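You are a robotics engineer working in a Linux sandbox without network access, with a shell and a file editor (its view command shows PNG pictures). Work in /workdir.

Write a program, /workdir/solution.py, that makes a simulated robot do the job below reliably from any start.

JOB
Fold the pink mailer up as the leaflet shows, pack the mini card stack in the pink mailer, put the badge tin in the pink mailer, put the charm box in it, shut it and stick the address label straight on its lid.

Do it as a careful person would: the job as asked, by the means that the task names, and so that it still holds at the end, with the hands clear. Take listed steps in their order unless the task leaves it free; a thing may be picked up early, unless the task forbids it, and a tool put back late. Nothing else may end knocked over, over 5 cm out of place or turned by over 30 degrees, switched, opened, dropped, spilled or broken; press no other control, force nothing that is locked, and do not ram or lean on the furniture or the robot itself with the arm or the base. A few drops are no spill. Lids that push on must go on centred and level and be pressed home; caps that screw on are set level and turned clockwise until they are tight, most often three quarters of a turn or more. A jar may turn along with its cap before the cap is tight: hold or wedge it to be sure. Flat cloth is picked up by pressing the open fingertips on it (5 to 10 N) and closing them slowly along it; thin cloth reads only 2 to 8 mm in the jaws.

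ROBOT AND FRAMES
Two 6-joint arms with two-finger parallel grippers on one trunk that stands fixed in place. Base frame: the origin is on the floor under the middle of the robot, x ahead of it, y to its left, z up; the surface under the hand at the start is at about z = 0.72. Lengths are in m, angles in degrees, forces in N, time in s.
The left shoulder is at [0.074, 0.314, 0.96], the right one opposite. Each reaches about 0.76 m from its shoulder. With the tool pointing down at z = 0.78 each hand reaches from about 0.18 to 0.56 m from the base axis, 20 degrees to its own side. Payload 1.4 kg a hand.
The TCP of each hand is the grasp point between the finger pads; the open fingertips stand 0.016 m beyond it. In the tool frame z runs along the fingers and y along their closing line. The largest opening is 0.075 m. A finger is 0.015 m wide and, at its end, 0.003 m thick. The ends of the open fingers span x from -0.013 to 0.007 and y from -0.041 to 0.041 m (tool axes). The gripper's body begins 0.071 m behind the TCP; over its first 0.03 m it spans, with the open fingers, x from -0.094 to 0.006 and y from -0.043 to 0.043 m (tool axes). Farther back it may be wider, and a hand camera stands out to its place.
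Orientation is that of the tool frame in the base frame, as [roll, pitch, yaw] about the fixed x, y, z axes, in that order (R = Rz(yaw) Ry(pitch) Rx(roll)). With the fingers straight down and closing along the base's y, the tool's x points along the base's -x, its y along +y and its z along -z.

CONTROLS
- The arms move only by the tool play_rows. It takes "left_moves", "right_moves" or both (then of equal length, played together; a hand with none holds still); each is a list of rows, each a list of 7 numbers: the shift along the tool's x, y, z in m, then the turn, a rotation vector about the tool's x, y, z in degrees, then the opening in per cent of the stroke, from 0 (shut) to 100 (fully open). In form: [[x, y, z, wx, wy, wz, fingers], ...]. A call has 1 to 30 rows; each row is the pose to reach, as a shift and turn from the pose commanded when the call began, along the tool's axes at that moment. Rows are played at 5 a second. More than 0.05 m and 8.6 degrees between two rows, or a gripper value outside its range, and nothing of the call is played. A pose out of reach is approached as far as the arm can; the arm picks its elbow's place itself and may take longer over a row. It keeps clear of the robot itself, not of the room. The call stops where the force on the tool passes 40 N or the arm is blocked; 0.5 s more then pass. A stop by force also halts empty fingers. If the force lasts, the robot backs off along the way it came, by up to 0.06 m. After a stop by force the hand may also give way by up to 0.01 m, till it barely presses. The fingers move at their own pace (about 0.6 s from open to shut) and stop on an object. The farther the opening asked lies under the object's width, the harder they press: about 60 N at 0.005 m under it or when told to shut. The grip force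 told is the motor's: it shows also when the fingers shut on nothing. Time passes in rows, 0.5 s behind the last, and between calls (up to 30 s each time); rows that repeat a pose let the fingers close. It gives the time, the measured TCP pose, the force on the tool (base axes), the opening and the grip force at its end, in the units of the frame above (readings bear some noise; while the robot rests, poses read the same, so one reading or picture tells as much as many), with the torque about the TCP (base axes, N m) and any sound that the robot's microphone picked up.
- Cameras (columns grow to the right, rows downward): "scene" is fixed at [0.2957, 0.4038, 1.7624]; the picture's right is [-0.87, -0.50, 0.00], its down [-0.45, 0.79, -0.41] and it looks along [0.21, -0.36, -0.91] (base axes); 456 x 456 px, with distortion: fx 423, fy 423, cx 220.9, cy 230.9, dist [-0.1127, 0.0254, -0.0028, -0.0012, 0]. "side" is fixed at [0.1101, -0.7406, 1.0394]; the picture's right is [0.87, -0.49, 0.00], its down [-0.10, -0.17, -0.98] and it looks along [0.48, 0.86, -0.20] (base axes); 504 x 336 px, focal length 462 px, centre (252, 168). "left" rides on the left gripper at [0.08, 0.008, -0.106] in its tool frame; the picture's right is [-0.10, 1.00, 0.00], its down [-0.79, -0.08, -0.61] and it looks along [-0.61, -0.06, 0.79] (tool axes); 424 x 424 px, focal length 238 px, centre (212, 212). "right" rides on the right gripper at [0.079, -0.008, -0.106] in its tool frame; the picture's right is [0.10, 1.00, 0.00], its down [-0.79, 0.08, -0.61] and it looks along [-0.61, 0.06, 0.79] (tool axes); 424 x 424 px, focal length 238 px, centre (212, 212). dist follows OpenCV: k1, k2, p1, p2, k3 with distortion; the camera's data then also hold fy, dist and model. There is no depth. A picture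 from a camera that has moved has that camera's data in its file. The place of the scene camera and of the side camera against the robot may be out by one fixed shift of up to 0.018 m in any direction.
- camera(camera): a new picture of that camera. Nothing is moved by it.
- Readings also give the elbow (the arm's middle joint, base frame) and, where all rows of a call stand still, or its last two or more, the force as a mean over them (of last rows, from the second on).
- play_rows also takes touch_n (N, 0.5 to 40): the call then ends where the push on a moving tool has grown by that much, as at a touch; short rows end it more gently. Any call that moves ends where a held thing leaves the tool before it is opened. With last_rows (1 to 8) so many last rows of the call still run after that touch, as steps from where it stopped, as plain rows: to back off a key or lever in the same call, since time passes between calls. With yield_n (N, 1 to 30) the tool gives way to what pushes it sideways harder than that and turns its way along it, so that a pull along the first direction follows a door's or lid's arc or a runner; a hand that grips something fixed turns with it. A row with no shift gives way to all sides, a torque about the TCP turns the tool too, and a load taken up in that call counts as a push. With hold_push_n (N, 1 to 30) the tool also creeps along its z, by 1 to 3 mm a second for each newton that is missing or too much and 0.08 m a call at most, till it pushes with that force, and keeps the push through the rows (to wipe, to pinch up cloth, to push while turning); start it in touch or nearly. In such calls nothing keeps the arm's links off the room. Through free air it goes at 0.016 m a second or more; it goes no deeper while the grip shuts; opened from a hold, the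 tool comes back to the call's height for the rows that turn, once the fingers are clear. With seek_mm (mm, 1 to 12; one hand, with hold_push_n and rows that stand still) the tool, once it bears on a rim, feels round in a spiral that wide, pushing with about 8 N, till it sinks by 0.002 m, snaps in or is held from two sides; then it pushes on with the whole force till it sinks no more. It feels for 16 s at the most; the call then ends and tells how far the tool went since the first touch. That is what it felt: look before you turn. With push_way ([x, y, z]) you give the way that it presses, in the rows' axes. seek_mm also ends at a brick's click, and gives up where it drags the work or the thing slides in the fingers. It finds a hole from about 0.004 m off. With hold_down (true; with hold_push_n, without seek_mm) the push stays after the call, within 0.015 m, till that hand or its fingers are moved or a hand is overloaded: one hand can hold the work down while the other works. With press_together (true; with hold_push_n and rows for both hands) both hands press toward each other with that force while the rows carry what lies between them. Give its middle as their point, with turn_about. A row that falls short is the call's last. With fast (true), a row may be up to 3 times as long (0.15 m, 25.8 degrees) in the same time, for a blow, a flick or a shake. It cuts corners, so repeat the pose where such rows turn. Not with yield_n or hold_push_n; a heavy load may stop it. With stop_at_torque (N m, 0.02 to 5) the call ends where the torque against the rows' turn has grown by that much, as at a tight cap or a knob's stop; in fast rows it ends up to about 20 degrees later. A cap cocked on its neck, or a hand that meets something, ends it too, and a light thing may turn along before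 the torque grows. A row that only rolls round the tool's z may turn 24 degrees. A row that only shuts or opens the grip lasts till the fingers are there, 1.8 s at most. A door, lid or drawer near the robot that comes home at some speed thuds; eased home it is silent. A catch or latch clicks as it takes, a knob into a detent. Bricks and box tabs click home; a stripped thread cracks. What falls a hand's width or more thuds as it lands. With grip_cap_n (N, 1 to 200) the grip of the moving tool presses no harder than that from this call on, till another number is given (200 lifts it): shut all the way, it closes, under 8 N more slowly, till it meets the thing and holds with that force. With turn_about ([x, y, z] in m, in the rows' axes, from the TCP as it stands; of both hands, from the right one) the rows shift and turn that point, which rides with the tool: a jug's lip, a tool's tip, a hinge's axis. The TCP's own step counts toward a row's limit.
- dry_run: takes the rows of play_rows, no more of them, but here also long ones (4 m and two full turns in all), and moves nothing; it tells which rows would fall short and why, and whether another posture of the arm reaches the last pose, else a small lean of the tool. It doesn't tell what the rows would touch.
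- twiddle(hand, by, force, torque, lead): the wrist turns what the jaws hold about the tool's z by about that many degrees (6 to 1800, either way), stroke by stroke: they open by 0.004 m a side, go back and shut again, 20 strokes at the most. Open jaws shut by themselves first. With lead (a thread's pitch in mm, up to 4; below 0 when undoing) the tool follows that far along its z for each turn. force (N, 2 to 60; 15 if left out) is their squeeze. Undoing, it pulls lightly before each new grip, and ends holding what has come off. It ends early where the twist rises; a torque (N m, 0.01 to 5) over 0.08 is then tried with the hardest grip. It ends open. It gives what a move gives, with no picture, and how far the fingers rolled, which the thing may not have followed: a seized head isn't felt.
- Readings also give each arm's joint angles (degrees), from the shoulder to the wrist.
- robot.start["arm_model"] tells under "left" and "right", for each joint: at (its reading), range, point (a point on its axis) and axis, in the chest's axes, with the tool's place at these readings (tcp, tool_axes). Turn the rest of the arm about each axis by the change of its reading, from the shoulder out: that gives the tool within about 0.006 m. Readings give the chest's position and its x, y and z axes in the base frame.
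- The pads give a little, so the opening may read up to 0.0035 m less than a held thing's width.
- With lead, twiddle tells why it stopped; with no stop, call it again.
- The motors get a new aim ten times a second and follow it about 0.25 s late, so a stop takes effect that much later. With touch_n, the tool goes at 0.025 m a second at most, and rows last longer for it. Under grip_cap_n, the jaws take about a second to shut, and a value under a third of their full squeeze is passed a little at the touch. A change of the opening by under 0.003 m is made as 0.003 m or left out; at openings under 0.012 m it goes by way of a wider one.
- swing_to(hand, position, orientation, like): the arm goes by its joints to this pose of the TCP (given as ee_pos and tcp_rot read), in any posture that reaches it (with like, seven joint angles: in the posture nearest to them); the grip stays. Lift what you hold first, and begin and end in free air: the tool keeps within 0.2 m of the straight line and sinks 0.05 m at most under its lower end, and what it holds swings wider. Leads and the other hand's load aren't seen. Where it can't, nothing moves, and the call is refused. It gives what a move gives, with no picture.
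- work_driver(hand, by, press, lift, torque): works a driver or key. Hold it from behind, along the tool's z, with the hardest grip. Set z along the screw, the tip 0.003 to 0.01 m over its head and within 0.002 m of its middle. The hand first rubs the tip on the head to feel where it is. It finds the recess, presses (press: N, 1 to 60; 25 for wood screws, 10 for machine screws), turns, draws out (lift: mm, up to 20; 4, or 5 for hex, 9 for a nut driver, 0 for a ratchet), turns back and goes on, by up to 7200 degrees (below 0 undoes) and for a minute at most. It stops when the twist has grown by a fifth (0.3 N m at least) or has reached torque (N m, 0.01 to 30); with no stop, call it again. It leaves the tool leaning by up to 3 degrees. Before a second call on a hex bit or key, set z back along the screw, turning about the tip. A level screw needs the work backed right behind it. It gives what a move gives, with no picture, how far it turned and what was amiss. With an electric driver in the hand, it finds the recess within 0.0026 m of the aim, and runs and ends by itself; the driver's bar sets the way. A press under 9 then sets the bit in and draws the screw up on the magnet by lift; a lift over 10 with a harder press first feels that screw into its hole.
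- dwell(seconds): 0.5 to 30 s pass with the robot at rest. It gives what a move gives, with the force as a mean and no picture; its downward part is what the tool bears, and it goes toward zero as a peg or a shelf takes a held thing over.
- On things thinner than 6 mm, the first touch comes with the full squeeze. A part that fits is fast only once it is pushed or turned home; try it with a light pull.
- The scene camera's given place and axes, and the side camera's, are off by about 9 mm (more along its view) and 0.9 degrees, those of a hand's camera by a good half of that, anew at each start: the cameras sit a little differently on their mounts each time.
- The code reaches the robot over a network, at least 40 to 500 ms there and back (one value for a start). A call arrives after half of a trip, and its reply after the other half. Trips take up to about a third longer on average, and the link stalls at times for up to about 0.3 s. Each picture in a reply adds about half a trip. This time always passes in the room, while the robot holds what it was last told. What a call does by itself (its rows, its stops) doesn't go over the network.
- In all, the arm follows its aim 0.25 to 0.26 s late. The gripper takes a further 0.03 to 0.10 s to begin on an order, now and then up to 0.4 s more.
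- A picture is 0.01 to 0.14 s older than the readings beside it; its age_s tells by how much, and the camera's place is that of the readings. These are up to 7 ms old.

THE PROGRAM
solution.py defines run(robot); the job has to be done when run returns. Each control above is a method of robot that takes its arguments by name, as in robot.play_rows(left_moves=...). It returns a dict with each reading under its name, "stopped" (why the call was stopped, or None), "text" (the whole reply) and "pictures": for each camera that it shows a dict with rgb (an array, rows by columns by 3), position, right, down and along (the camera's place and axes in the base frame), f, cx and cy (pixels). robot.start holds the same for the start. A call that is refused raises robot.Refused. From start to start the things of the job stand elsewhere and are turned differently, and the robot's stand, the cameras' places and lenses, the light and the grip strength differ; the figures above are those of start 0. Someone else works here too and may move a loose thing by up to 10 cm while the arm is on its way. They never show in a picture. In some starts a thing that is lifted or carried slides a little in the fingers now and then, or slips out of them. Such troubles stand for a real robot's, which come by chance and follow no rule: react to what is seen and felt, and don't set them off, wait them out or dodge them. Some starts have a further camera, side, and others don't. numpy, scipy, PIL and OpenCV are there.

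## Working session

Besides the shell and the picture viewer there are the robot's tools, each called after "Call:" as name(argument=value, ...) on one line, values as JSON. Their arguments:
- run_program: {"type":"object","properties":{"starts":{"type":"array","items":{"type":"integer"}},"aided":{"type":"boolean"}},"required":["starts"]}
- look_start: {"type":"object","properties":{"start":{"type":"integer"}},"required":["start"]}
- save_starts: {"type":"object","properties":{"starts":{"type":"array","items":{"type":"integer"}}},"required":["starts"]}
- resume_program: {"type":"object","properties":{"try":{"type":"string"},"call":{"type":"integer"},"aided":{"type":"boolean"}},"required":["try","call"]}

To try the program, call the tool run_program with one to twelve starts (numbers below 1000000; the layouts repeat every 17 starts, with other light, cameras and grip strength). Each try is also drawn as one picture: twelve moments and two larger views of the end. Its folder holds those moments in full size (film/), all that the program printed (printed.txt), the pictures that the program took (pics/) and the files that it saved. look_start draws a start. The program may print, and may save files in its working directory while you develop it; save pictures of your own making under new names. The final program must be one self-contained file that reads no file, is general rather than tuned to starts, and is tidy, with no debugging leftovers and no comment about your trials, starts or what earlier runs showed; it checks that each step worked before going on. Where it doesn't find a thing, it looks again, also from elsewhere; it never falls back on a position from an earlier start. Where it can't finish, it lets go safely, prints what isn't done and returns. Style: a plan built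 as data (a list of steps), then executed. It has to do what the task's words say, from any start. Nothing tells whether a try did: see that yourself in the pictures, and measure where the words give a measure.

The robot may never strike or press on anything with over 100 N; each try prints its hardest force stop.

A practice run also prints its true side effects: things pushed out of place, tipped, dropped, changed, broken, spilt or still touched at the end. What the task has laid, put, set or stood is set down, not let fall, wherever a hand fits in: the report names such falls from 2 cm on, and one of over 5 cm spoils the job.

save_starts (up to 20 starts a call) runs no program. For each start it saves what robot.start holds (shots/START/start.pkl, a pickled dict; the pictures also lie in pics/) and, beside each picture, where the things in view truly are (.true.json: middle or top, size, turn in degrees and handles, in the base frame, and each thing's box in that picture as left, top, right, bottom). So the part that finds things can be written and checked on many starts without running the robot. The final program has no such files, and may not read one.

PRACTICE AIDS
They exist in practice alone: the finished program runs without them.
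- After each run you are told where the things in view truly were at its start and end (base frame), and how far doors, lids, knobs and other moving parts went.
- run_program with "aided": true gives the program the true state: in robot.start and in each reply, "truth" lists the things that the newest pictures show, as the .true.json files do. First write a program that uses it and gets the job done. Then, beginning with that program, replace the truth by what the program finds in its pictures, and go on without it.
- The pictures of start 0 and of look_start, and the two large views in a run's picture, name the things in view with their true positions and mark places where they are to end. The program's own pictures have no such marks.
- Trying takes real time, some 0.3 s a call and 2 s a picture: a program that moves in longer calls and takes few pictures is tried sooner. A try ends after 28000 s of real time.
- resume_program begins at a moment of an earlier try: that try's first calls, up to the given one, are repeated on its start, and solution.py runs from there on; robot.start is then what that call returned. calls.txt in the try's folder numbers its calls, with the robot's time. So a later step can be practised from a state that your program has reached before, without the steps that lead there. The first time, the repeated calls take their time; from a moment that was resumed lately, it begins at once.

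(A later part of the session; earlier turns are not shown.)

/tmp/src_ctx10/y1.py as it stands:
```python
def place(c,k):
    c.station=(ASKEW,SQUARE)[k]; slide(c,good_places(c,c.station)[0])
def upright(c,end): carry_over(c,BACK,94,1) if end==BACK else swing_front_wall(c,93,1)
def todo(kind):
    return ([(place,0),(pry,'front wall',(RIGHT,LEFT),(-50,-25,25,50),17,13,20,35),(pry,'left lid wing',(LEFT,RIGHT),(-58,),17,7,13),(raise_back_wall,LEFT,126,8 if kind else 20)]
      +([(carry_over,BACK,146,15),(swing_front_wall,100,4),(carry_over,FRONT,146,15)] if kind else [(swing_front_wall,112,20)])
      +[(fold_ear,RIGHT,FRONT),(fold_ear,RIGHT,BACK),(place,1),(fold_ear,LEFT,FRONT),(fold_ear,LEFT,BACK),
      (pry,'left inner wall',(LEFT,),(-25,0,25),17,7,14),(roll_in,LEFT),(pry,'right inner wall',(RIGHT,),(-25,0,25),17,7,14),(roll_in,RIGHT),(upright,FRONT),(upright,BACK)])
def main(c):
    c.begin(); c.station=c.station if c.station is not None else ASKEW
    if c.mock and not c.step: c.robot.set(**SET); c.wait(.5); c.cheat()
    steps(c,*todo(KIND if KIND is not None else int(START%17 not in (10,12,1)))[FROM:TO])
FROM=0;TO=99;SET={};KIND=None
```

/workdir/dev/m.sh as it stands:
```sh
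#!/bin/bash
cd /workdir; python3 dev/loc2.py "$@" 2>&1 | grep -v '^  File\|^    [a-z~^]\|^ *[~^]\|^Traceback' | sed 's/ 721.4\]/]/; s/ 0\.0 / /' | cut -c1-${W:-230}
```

```bash
cd /workdir; cat > dev/shut.sh <<'E'
#!/bin/bash
cd /workdir; S=${S:-fw=86,bw=86,llw=105,rlw=105,tf=53}
W=200 dev/m.sh ${L:-0} x_dev.py y1.py film=${FILM:-0.6} "G={'FROM':24,'TO':25,'TRIES':1,'SET':dict(lfe=90,lbe=90,rfe=90,rbe=90,low=90,lwt=90,liw=90,row=90,rwt=90,riw=90,$S),$G}" "pose=(${P:-.37,-.05,10})" mu_table=.45 mu_finger=${MU:-.7} "$@" | grep -v "NO WAY\|recovered\| back \|things" | sed -E 's/ (rfe|rbe|lfe|lbe|low|lwt|liw|row|rwt|riw)=[-0-9.]+//g; s/ lag \[[^]]*\]//; s/ +/ /g; s/ 721.4\]/]/'
E
chmod +x dev/shut.sh; grep -n "s.eye" dev/sim.py | head -3; dev/shut.sh "win=(11,21)" "eye=(-60,-520,130)"
```

```text
260:    def view(s,eye=None,focus=None):
261:        az,el,dist=eye or s.eye; z=-(rot('z',az)@rot('y',-el))[:,0]; x=np.cross(z,A(0,0,1)); x/=np.linalg.norm(x); b=s.d.body('base').xpos
 SOUND #3 a click
>> shut_lid
 thread right 0.2s room 8 effort 0 {} 90/90/20 91/77/21
 thread left 0.3s room 16 effort 4 {'mailer': (-1, 9)} -20/-115/60
#7 t17 shut tip[ 62.2 -10.2 188.7] err[-2.2 -0.2 -0.1] F[9.1 1.7 3.3] w75.0 | [368.8 -50.9] 9.9 fw=84 bw=84 tf=49 llw=100 riw
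#8 t20 shut tip[ 31.7 -8.8 160.3] err[34.8 1.2 31.3] F[ 8.2 -1.9 12.5] w75.1 | [368.3 -50.9] 9.9 fw=84 bw=84 l=-0.8 tf=48 llw=99
#9 t22 shut tip[ 45. -6.5 143.1] err[46.5 3.5 37.7] F[ 6.5 -0.9 10.4] w57.9 | [364.7 -52.1] 10.6 fw=84 bw=84 l=-1.9 tf=51 llw=98
#10 t24 shut tip[ 41.9 -6. 144.4] err[55.7 4. 54. ] F[ 5.1 -2.2 11.8] w44.7 | [364.6 -52.1] 10.6 fw=84 bw=88 tf=54 llw=98 rwt=
#11 t25 shut tip[ 37.3 -3.1 140.7] err[71.5 6.9 67.6] F[-4.9 -6.5 19.8] w56.8 | [364.1 -51.3] 10.5 fw=84 bw=85 l=4.0 tf=55 llw=98 row
#12 t27 shut tip[ 39.4 1.3 132.1] err[84.6 11.3 69.8] F[-3.9 -6.9 26.6] w75.5 | [363.9 -50.7 725. ] 10.7 4.0 fw=84 bw=84 l=6.1 tf=67 llw=97 
#15 t32 done | [326.8 -76.3 724.2] 16.2 3.1 fw=84 bw=91 l=14 tf=58 llw=97 rlw=97
near {'d': 0.049, 'who': ('left_rail', 'right_f-1_0'), 'call': 14} hits [('rf1_1', 'tuck_flap'), ('rrail', 'tuck_flap')]
```

View /workdir/v/a.png

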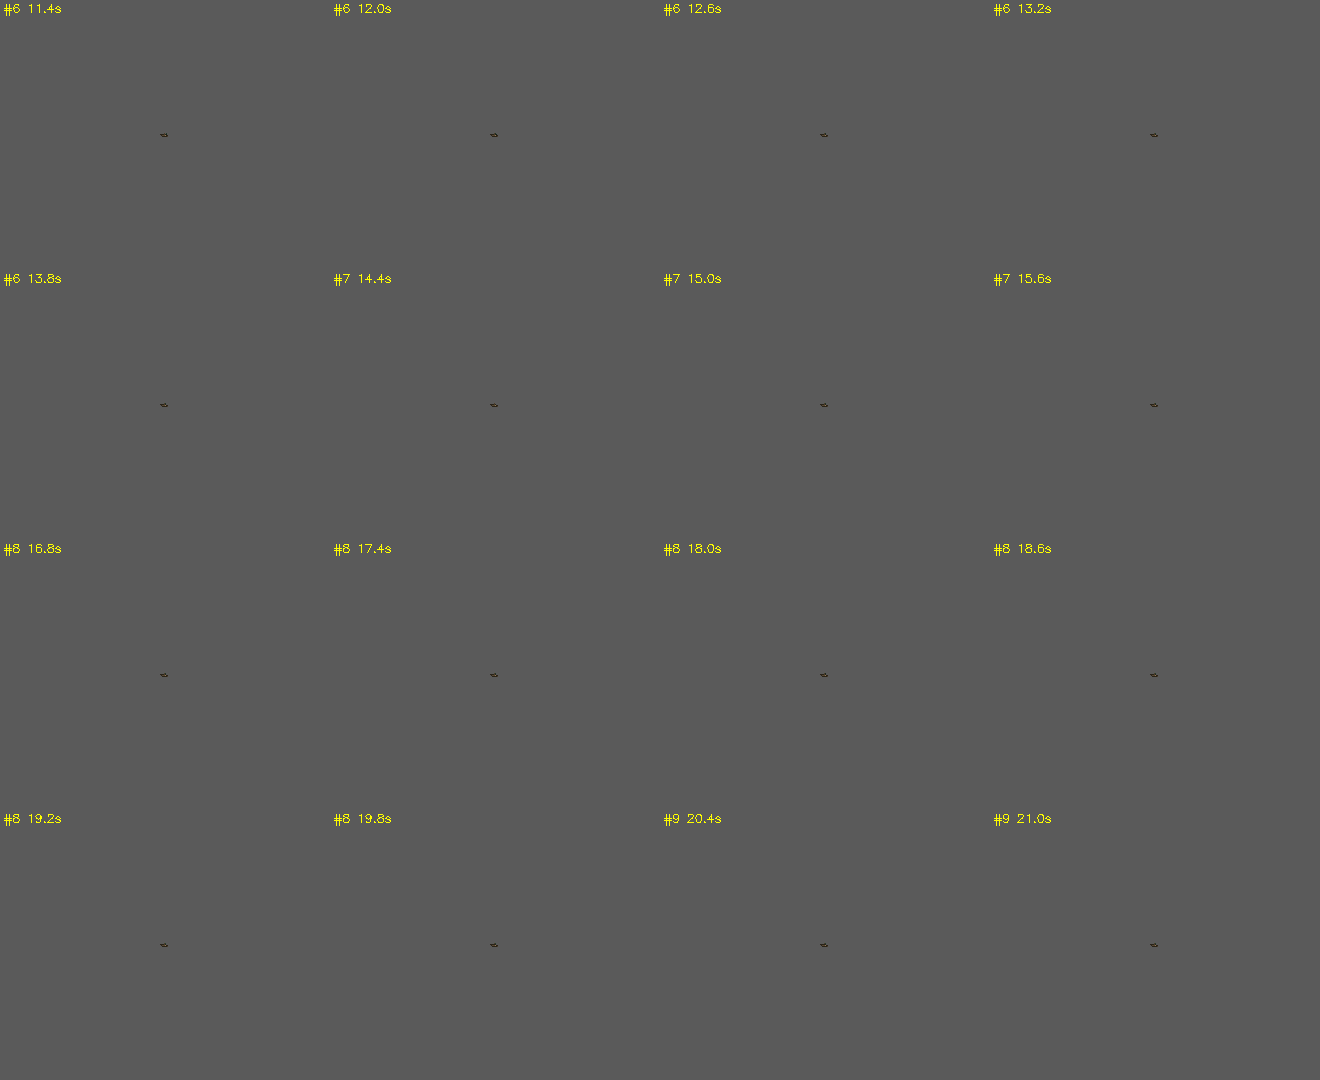

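```bash
cd /workdir; wc src/*.py; cat dev/shut.sh; cat src/y1.py
```

```text
   205    936   7224 src/a_geom.py
   157   1212   8935 src/b_arm.py
   273   1743  14836 src/c_cell.py
   361   2601  21150 src/d_see.py
    90    648   5093 src/e_things.py
   694   4554  35757 src/f_fold.py
   220   1475  11968 src/g_pack.py
   108    665   5688 src/h_label.py
   159    714  10596 src/x_dev.py
    24    101   1477 src/y1.py
     3     11    227 src/y2.py
    39    128   2664 src/y3.py
     8     20    340 src/y4.py
  2341  14808 125955 total
#!/bin/bash
cd /workdir; S=${S:-fw=86,bw=86,llw=105,rlw=105,tf=53}
W=200 dev/m.sh ${L:-0} x_dev.py y1.py film=${FILM:-0.6} "G={'FROM':24,'TO':25,'TRIES':1,'SET':dict(lfe=90,lbe=90,rfe=90,rbe=90,low=90,lwt=90,liw=90,row=90,rwt=90,riw=90,$S),$G}" "pose=(${P:-.37,-.05,10})" mu_table=.45 mu_finger=${MU:-.7} "$@" | grep -v "NO WAY\|recovered\| back \|things" | sed -E 's/ (rfe|rbe|lfe|lbe|low|lwt|liw|row|rwt|riw)=[-0-9.]+//g; s/ lag \[[^]]*\]//; s/ +/ /g; s/ 721.4\]/]/'
def place(c,k):
    c.station=(ASKEW,SQUARE)[k]; slide(c,good_places(c,c.station)[0])
def upright(c,end):
    A=c.true_mailer().angles
    if min(A[n] for s in SIDE for n in chain(s) if 'outer' in n)<80: return
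    if end==FRONT and START%17 in (4,14): swing_front_wall(c,68,1); c.observe('probe')
    if c.mailer.angles[END[end]+' wall']<80: carry_over(c,BACK,94,1) if end==BACK else swing_front_wall(c,93,1)
def guard(c,k):
    A=c.true_mailer().angles
    if (min(A[n] for s in SIDE for n in chain(s) if 'outer' in n) if k==0 else A['lid'])<78: raise SystemExit
def todo(kind):
    return ([(place,0),(pry,'front wall',(RIGHT,LEFT),(-50,-25,25,50),17,13,20,35),(pry,'left lid wing',(LEFT,RIGHT),(-58,),17,7,13),(raise_back_wall,LEFT)]
      +[(carry_over,BACK),(swing_front_wall,100,4),(carry_over,FRONT)]
      +[(fold_ear,RIGHT,FRONT),(fold_ear,RIGHT,BACK),(place,1),(fold_ear,LEFT,FRONT),(fold_ear,LEFT,BACK),
      (raise_side,LEFT),(straighten_back,LEFT),(roll_in,LEFT),(raise_side,RIGHT),(roll_in,RIGHT),(guard,0),
      *[(pack,n) for n in ITEMS],(fold_wing,LEFT),(fold_wing,RIGHT),(crease_tuck,),(shut_lid,),(guard,1),(lay_label,),(press_label,)])
def main(c):
    c.begin(); c.station=c.station if c.station is not None else ASKEW
    if c.mock and not c.step: c.robot.set(**SET); c.wait(.5); c.cheat()
    global FLATTEN,WEIGHTS
    WEIGHTS=((3,8,14),(4,11,18))[START%2]
    FLATTEN=(20,30,38)[START%3]
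    steps(c,*todo(1)[FROM:TO])
FROM=0;TO=99;SET={};KIND=None
```

```bash
cd /workdir; cat src/g_pack.py
```

```text
# ---------------------------------------------------------------- packing

SLACK = 7.0


def carrying(cell, side, *legs):
    """Work of several legs, with free travel between them, in which a hand keeps the same grip on a thing."""
    legs = [[stage._replace(other=ALONE) for stage in leg] for leg in legs]
    cost = sum(cell.rate_alike(side, leg)[1] for leg in legs)
    if not np.isfinite(cost).any():
        raise Trouble(f"no clear way for the {SIDE[side]} hand")
    return Work(cost.min(), side, [[pick(stage, cost.argmin()) for stage in leg] for leg in legs], None, cell.mailer)


def in_mailer(cell, point):
    return (np.abs(apply(inv(cell.mailer.pose), point)[:2]) < (HALF_DEPTH, WING_HINGE)).all()


def pile(cell):
    """The pose of an item set on what lies in the middle of the mailer already, in the mailer's frame."""
    tops = [pose[2, 3] + MAT_TOP + ITEM_HEIGHT for pose in cell.packed.values() if np.linalg.norm(pose[:2, 3]) < 60]
    return flat_pose(7, 0, 90, max(tops + [CARD]) - MAT_TOP)


def fetching(cell, name, lengthwise):
    """Stages that take an item by two sides, and stages that set it on the pile in the mailer, leaning away from the lid."""
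    width, disc = THINGS[name].size[0 if lengthwise else 1], not THINGS[name].ranges[2]
    yaw, nod, cant, fin = grid(range(90 * lengthwise, 360, 30 if disc else 180), range(0, 64, 7), range(-12, 13, 3), (90, -90))
    opening, cost = min(width + 20, OPEN), ((nod - 14) / 14) ** 2 + (cant / 2.5) ** 2 + 8 * lengthwise
    take = skimming(turn(0, cant) @ attitude(0, 0, nod), (MAT_TOP + 3) * UP, 0, opening)
    take = cell.places[name] @ turn(2, yaw) @ shift(z=-0.4 * np.abs(cant)) @ take
    lay = skimming(turn(1, -7) @ attitude(fin, fin, np.minimum(nod, 42)), (MAT_TOP + 5) * UP, 0, width)
    lay = cell.mailer.pose @ shift(*pile(cell)[:3, 3]) @ lay
    over = shift(z=WALL_HEIGHT + 22 - MAT_TOP - pile(cell)[2, 3] + np.maximum(nod - 42, 0)) @ shift(*-6 * cell.mailer.pose[:3, 0]) @ lay
    yielding = cell.mailer.folded({"front wall": 84, "lid": min(cell.mailer.angles["lid"], 0) - 5, "tuck flap": min(cell.mailer.angles["tuck flap"], 0) - 10})
    return ([Stage(shift(z=height) @ take @ shift(z=-back), opening, cell.mailer, (name, "mat"), cost)
             for height, back in ((15, 40), (0, 0), (12, 0), (30, 55))],
            [Stage(poses, width + SLACK, yielding, ("front wall", "back wall", "lid", "base"))
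             for poses in (shift(*-25 * cell.mailer.pose[:3, 0] + 10 * UP) @ over, over, lay)])


def plan_packing(cell, side, name):
    length, width = THINGS[name].size[:2]
    work = easiest(lambda lengthwise: carrying(cell, side, *fetching(cell, name, lengthwise)), (False, True)[:1 + (width < length < OPEN - 10)])
    if work is None:
        raise Trouble(f"the {SIDE[side]} hand cannot get at the {name}")
    return work


def spot(cell, side, name):
    """Find a thing anew: with a hand's camera or, failing that, with the scene camera and the arms out of the way."""
    picture = photograph(cell, side)
    pose = locate(picture, THINGS[name], cell.places[name], (120, 120, THINGS[name].ranges[2]))
    cell.found(picture, name, pose)
    if pose is not None:
        return note_place(cell, name, pose)
    for hand in SIDE:
        cell.park(hand)
    if survey(cell, photograph(cell), [name]):
        raise Trouble(f"the {name} is not seen")
    cell.travel(side, cell.arms[side].target)


def approach(cell, side, name):
    """Bring a hand over an item, going by its own camera; gives the stages that take it and those that lay it down."""
    for _ in range(4):
        expected, (take, lay) = cell.places[name], plan_packing(cell, side, name).stages
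        cell.travel(side, take[0].poses, take[0].opening)
        spot(cell, side, name)
        if remoteness(expected, cell.places[name]) < 25 and np.allclose(cell.arms[side].target, take[0].poses, atol=3):
            return [stage._replace(poses=cell.places[name] @ inv(expected) @ stage.poses) for stage in take], lay
    raise Trouble(f"the {name} does not stay where it was seen")


def pack(cell, name):
    side = arranged(cell, lambda side: plan_packing(cell, side, name), (LEFT, RIGHT)).side
    cell.park(-side)
    take, lay = approach(cell, side, name)
    arm, planned = cell.arms[side], lay[0].mailer

    def check_grip():
        if abs(arm.width + SLACK - lay[0].opening) > 6:
            raise Trouble(f"the {name} is not in the fingers")

    rows = cell.track(side, [Way(shift(z=8) @ take[1].poses @ shift(z=-16))], 10)
    cell.play({side: rows + cell.track(side, ways_of(take[1:2]), 4, rows)})
    cell.trace("at", side, SIDE[side])
    cell.move(side, Way(None, 0), rest=6, grip_cap_n=18)
    cell.trace("grip", side, SIDE[side])
    check_grip()
    cell.move(side, *[Way(stage.poses) for stage in take[2:]], pace=12)
    cell.blocks.pop(name)
    arm.burden = np.r_[FINGERTIP - (0, 0, 6), THINGS[name].size[0] / 2]
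    cell.travel(side, lay[0].poses, pace=9)
    check_grip()
    look(cell, side)
    lay = following(cell, lay, planned)
    rows = cell.track(side, [Way(lay[1].poses), Way(shift(z=12) @ lay[2].poses)], 8)
    cell.play({side: rows + cell.track(side, [Way(lay[2].poses)], 4, rows)})
    cell.trace("down", side, SIDE[side])
    check_grip()
    cell.move(side, Way(None, lay[0].opening), rest=2, grip_cap_n=200)
    arm.burden = EMPTY
    cell.follow(side, lay[1::-1], pace=10)
    cell.move(side, Way(None, OPEN))
    picture = photograph(cell, side)
    pose = locate(picture, THINGS[name], cell.mailer.pose @ pile(cell), (50, 70, THINGS[name].ranges[2]))
    cell.found(picture, name, pose)
    if pose is None or not in_mailer(cell, pose[:3, 3]):
        raise Trouble(f"the {name} is not seen in the mailer")
    cell.packed[name] = inv(cell.mailer.pose) @ pose


# ---------------------------------------------------------------- shutting

def gripping_lid(mailer, side):
    """A stage in which the fingers reach down over the tuck flap and grip the lid."""
    along, tilt, flip = grid(side * vec(0, 25, 50), range(-24, 25, 8), (1, -1))
    return Stage(gripping(mailer.frames()["lid"], LID_DEPTH - 9, along, tilt, flip), 40, mailer, ("lid", "tuck flap"),
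                 (tilt / 16) ** 2 + (along / 25) ** 2, FREE, ALONE)


def follow_braced(cell, side, stages, pace, backed=None):
    """Follow stages while the other hand, which grips the work or stands behind it, pushes back as hard."""
    arm, other = cell.arms[side], cell.arms[-side]
    rows = cell.track(side, ways_of(stages), pace)
    levers = apply(arm.true_links(np.array([joints for joints, _, _ in rows]))[-1], FINGERTIP) - apply(other.target, FINGERTIP)
    back = cell.mailer.pose[:3, 0]
    cell.play({side: rows, -side: [(other.aim, other.grip, wrench(-force[:3], lever) if backed is None else wrench(-back * max(force[:3] @ back, 0)))
                                   for (_, _, force), lever in zip(rows, levers)]})


def fold_wing(cell, side, top=172, seconds=10):
    wing = f"{SIDE[side]} lid wing"
    work = begin(cell, arranged(cell, lambda side: plan_work(cell, side, turning_in(cell.mailer, side, wing, (38, -side * 52), top), 2,
                                                             gripping_lid(cell.mailer, -side)), [side]))
    cell.follow(side, work[:2], pace=9)
    cell.trace("in", side, SIDE[side])
    follow_braced(cell, side, work[2:] + [work[-1]._replace(force=1.3 * work[-1].force)], 9)
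    back, rest = eased(cell, work, wing, seconds)
    cell.trace("held", side, "scene")
    follow_braced(cell, side, back, 12)
    cell.mailer = cell.mailer.folded({wing: rest})
    lift_off(cell, side)
    lift_off(cell, -side, 40, 85)
    look(cell, None, [span(wing, 50, 130)])


def creasing(mailer, side, top):
    """Stages in which the fingers grip the tuck flap from its side and turn it down, leaning the lid back."""
    flap = "tuck flap"
    out, tilt, flip = grid((24, 34), range(20, 111, 10), (1, -1))

    def stage(angle, opening=0.0):
        state = mailer.folded({flap: angle, "lid": mailer.angles["lid"] - 22 * angle / top})
        return Stage(gripping(state.frames()[flap], out, side * 58, side * tilt, flip), opening, state, (flap, f"{SIDE[side]} lid wing"),
                     ((tilt - 60) / 40) ** 2)

    around = stage(mailer.angles[flap], 34)
    return [around._replace(poses=around.poses @ shift(z=-55)), around] + [stage(angle) for angle in np.linspace(mailer.angles[flap], top, 9)]


def crease_tuck(cell, top=108, seconds=3):
    planned = arranged(cell, lambda side: plan_work(cell, side, creasing(cell.mailer, side, top), 10, gripping_front(cell.mailer, side, 6)), (RIGHT, LEFT))
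    side, work = planned.side, begin(cell, planned)
    cell.follow(side, work[:2], pace=7)
    cell.trace("at", side, SIDE[side])
    cell.move(side, Way(None, 0), rest=1, grip_cap_n=200)
    cell.follow(side, work[2:], pace=9)
    cell.trace("turn", side, "scene")
    back, rest = eased(cell, work[2:], "tuck flap", seconds)
    cell.follow(side, back[:-1], pace=12)
    cell.mailer = cell.mailer.folded({"tuck flap": rest})
    lift_off(cell, side, 34)
    lift_off(cell, -side, 34)
    look(cell, None, [span("tuck flap", 20, 90)])


def shutting(mailer, side):
    """Stages that pinch the tuck flap toward the lid, swing both down until the flap is behind the front wall, and press the lid home."""
    flap, upright, nods = "tuck flap", 90 - mailer.angles["back wall"], range(-45, 46, 5)
    ajar, bent, along = mailer.angles["lid"] - upright, mailer.angles[flap], side * 10

    def pinch(lid, tuck, slack):
        lid, tuck, out = max(lid, ajar + 3), max(tuck, bent + 2), 37
        state, lean = mailer.folded({"lid": lid + upright, flap: tuck}), max(lid + tuck / 2 - 95, 0)
        frames, point = state.frames(), state.point(flap, out, along, -CARD / 2)
        width = (apply(inv(frames["lid"]), point)[2] + CARD / 2) / cos(lid - lean)
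        stage = straddling(state, point, 180, -lean, min(width + slack, OPEN), (flap, "lid", "front wall"), nods)
        across = resistance(flap, tuck, bent) / out
        lengthwise = (resistance("lid", lid + upright, ajar + upright) - across * (out + LID_DEPTH * cos(tuck))) / LID_DEPTH / sin(tuck)
        return stage._replace(force=wrench(frames[flap][:3, :3] @ vec(lengthwise, 0, across)))

    def press(lid, tuck, lean, opening, force):
        state = mailer.folded({"lid": lid + upright, flap: tuck})
        stage = straddling(state, state.point("lid", LID_DEPTH - 36, along, -CARD / 2), 180, -lean, opening, (flap, "lid", "front wall"), nods, -1)
        return stage._replace(force=wrench(force * state.frames()["lid"][:3, 2]))

    stages = [pinch(*values) for values in ((0, 0, OPEN), (22, bent + 9, OPEN), (39, 77, OPEN), (45, 94, 25), (46, 114, 12), (52, 116, 4), (58, 116, 0), (66, 112, 0))]
    stages += [press(*values) for values in ((74, 100, 20, 45, 2), (80, 95, 12, 56, 2.5), (86, 92, 6, 70, 3), (91, 90, 5, OPEN, 4), (92, 90, 5, OPEN, 8))]
    return [Stage(shift(z=height) @ stages[0].poses, OPEN, mailer, (flap,)) for height in (45, 12)] + stages


def backing(mailer, side):
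    """A stage in which the shut fingers stand behind the middle of the back wall."""
    return pushing(mailer, side, "back wall", (46, side * 8), mailer.angles["back wall"])._replace(other=ALONE)


def shut_lid(cell):
    planned = arranged(cell, lambda side: plan_work(cell, side, shutting(cell.mailer, side), 14, backing(cell.mailer, -side)), (RIGHT, LEFT))
    side, work = planned.side, begin(cell, planned)
    for a, b in ((0, 3), (3, 5), (5, 7), (7, 9), (9, 12), (12, 15)):
        follow_braced(cell, side, work[a:b], 7, vec(1, 1, 0))
        cell.trace("shut", side, "scene")
        cell.trace("back", -side)
    cell.wait(2)
    cell.mailer = work[-1].mailer
    lift_off(cell, -side)
    lift_off(cell, side)
    look(cell, side, [[{"lid": 90, "tuck flap": 90}] + [{"lid": lid, "tuck flap": tuck} for lid in range(36, 90, 4) for tuck in range(40, 111, 10)]])
```

```bash
cd /workdir; time dev/shut.sh "win=(11,21)" "eye=(-90,10,0.6)" 2>&1 | tail -30
```

```text
 SOUND #3 a click
>> shut_lid
 thread right 0.2s room 8 effort 0 {} 90/90/20 91/77/21
 thread left 0.3s room 16 effort 4 {'mailer': (-1, 9)} -20/-115/60
#7 t17 shut tip[ 62.2 -10.2 188.7] err[-2.2 -0.2 -0.1] F[9.1 1.7 3.3] w75.0 | [368.8 -50.9] 9.9 fw=84 bw=84 tf=49 llw=100 riw
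#8 t20 shut tip[ 31.7 -8.8 160.3] err[34.8 1.2 31.3] F[ 8.2 -1.9 12.5] w75.1 | [368.3 -50.9] 9.9 fw=84 bw=84 l=-0.8 tf=48 llw=99
#9 t22 shut tip[ 45. -6.5 143.1] err[46.5 3.5 37.7] F[ 6.5 -0.9 10.4] w57.9 | [364.7 -52.1] 10.6 fw=84 bw=84 l=-1.9 tf=51 llw=98
#10 t24 shut tip[ 41.9 -6. 144.4] err[55.7 4. 54. ] F[ 5.1 -2.2 11.8] w44.7 | [364.6 -52.1] 10.6 fw=84 bw=88 tf=54 llw=98 rwt=
#11 t25 shut tip[ 37.3 -3.1 140.7] err[71.5 6.9 67.6] F[-4.9 -6.5 19.8] w56.8 | [364.1 -51.3] 10.5 fw=84 bw=85 l=4.0 tf=55 llw=98 row
#12 t27 shut tip[ 39.4 1.3 132.1] err[84.6 11.3 69.8] F[-3.9 -6.9 26.6] w75.5 | [363.9 -50.7 725. ] 10.7 4.0 fw=84 bw=84 l=6.1 tf=67 llw=97 
#15 t32 done | [326.8 -76.3 724.2] 16.2 3.1 fw=84 bw=91 l=14 tf=58 llw=97 rlw=97
near {'d': 0.049, 'who': ('left_rail', 'right_f-1_0'), 'call': 14} hits [('rf1_1', 'tuck_flap'), ('rrail', 'tuck_flap')]
real	0m4.592s
user	0m4.773s
sys	0m0.028s
```

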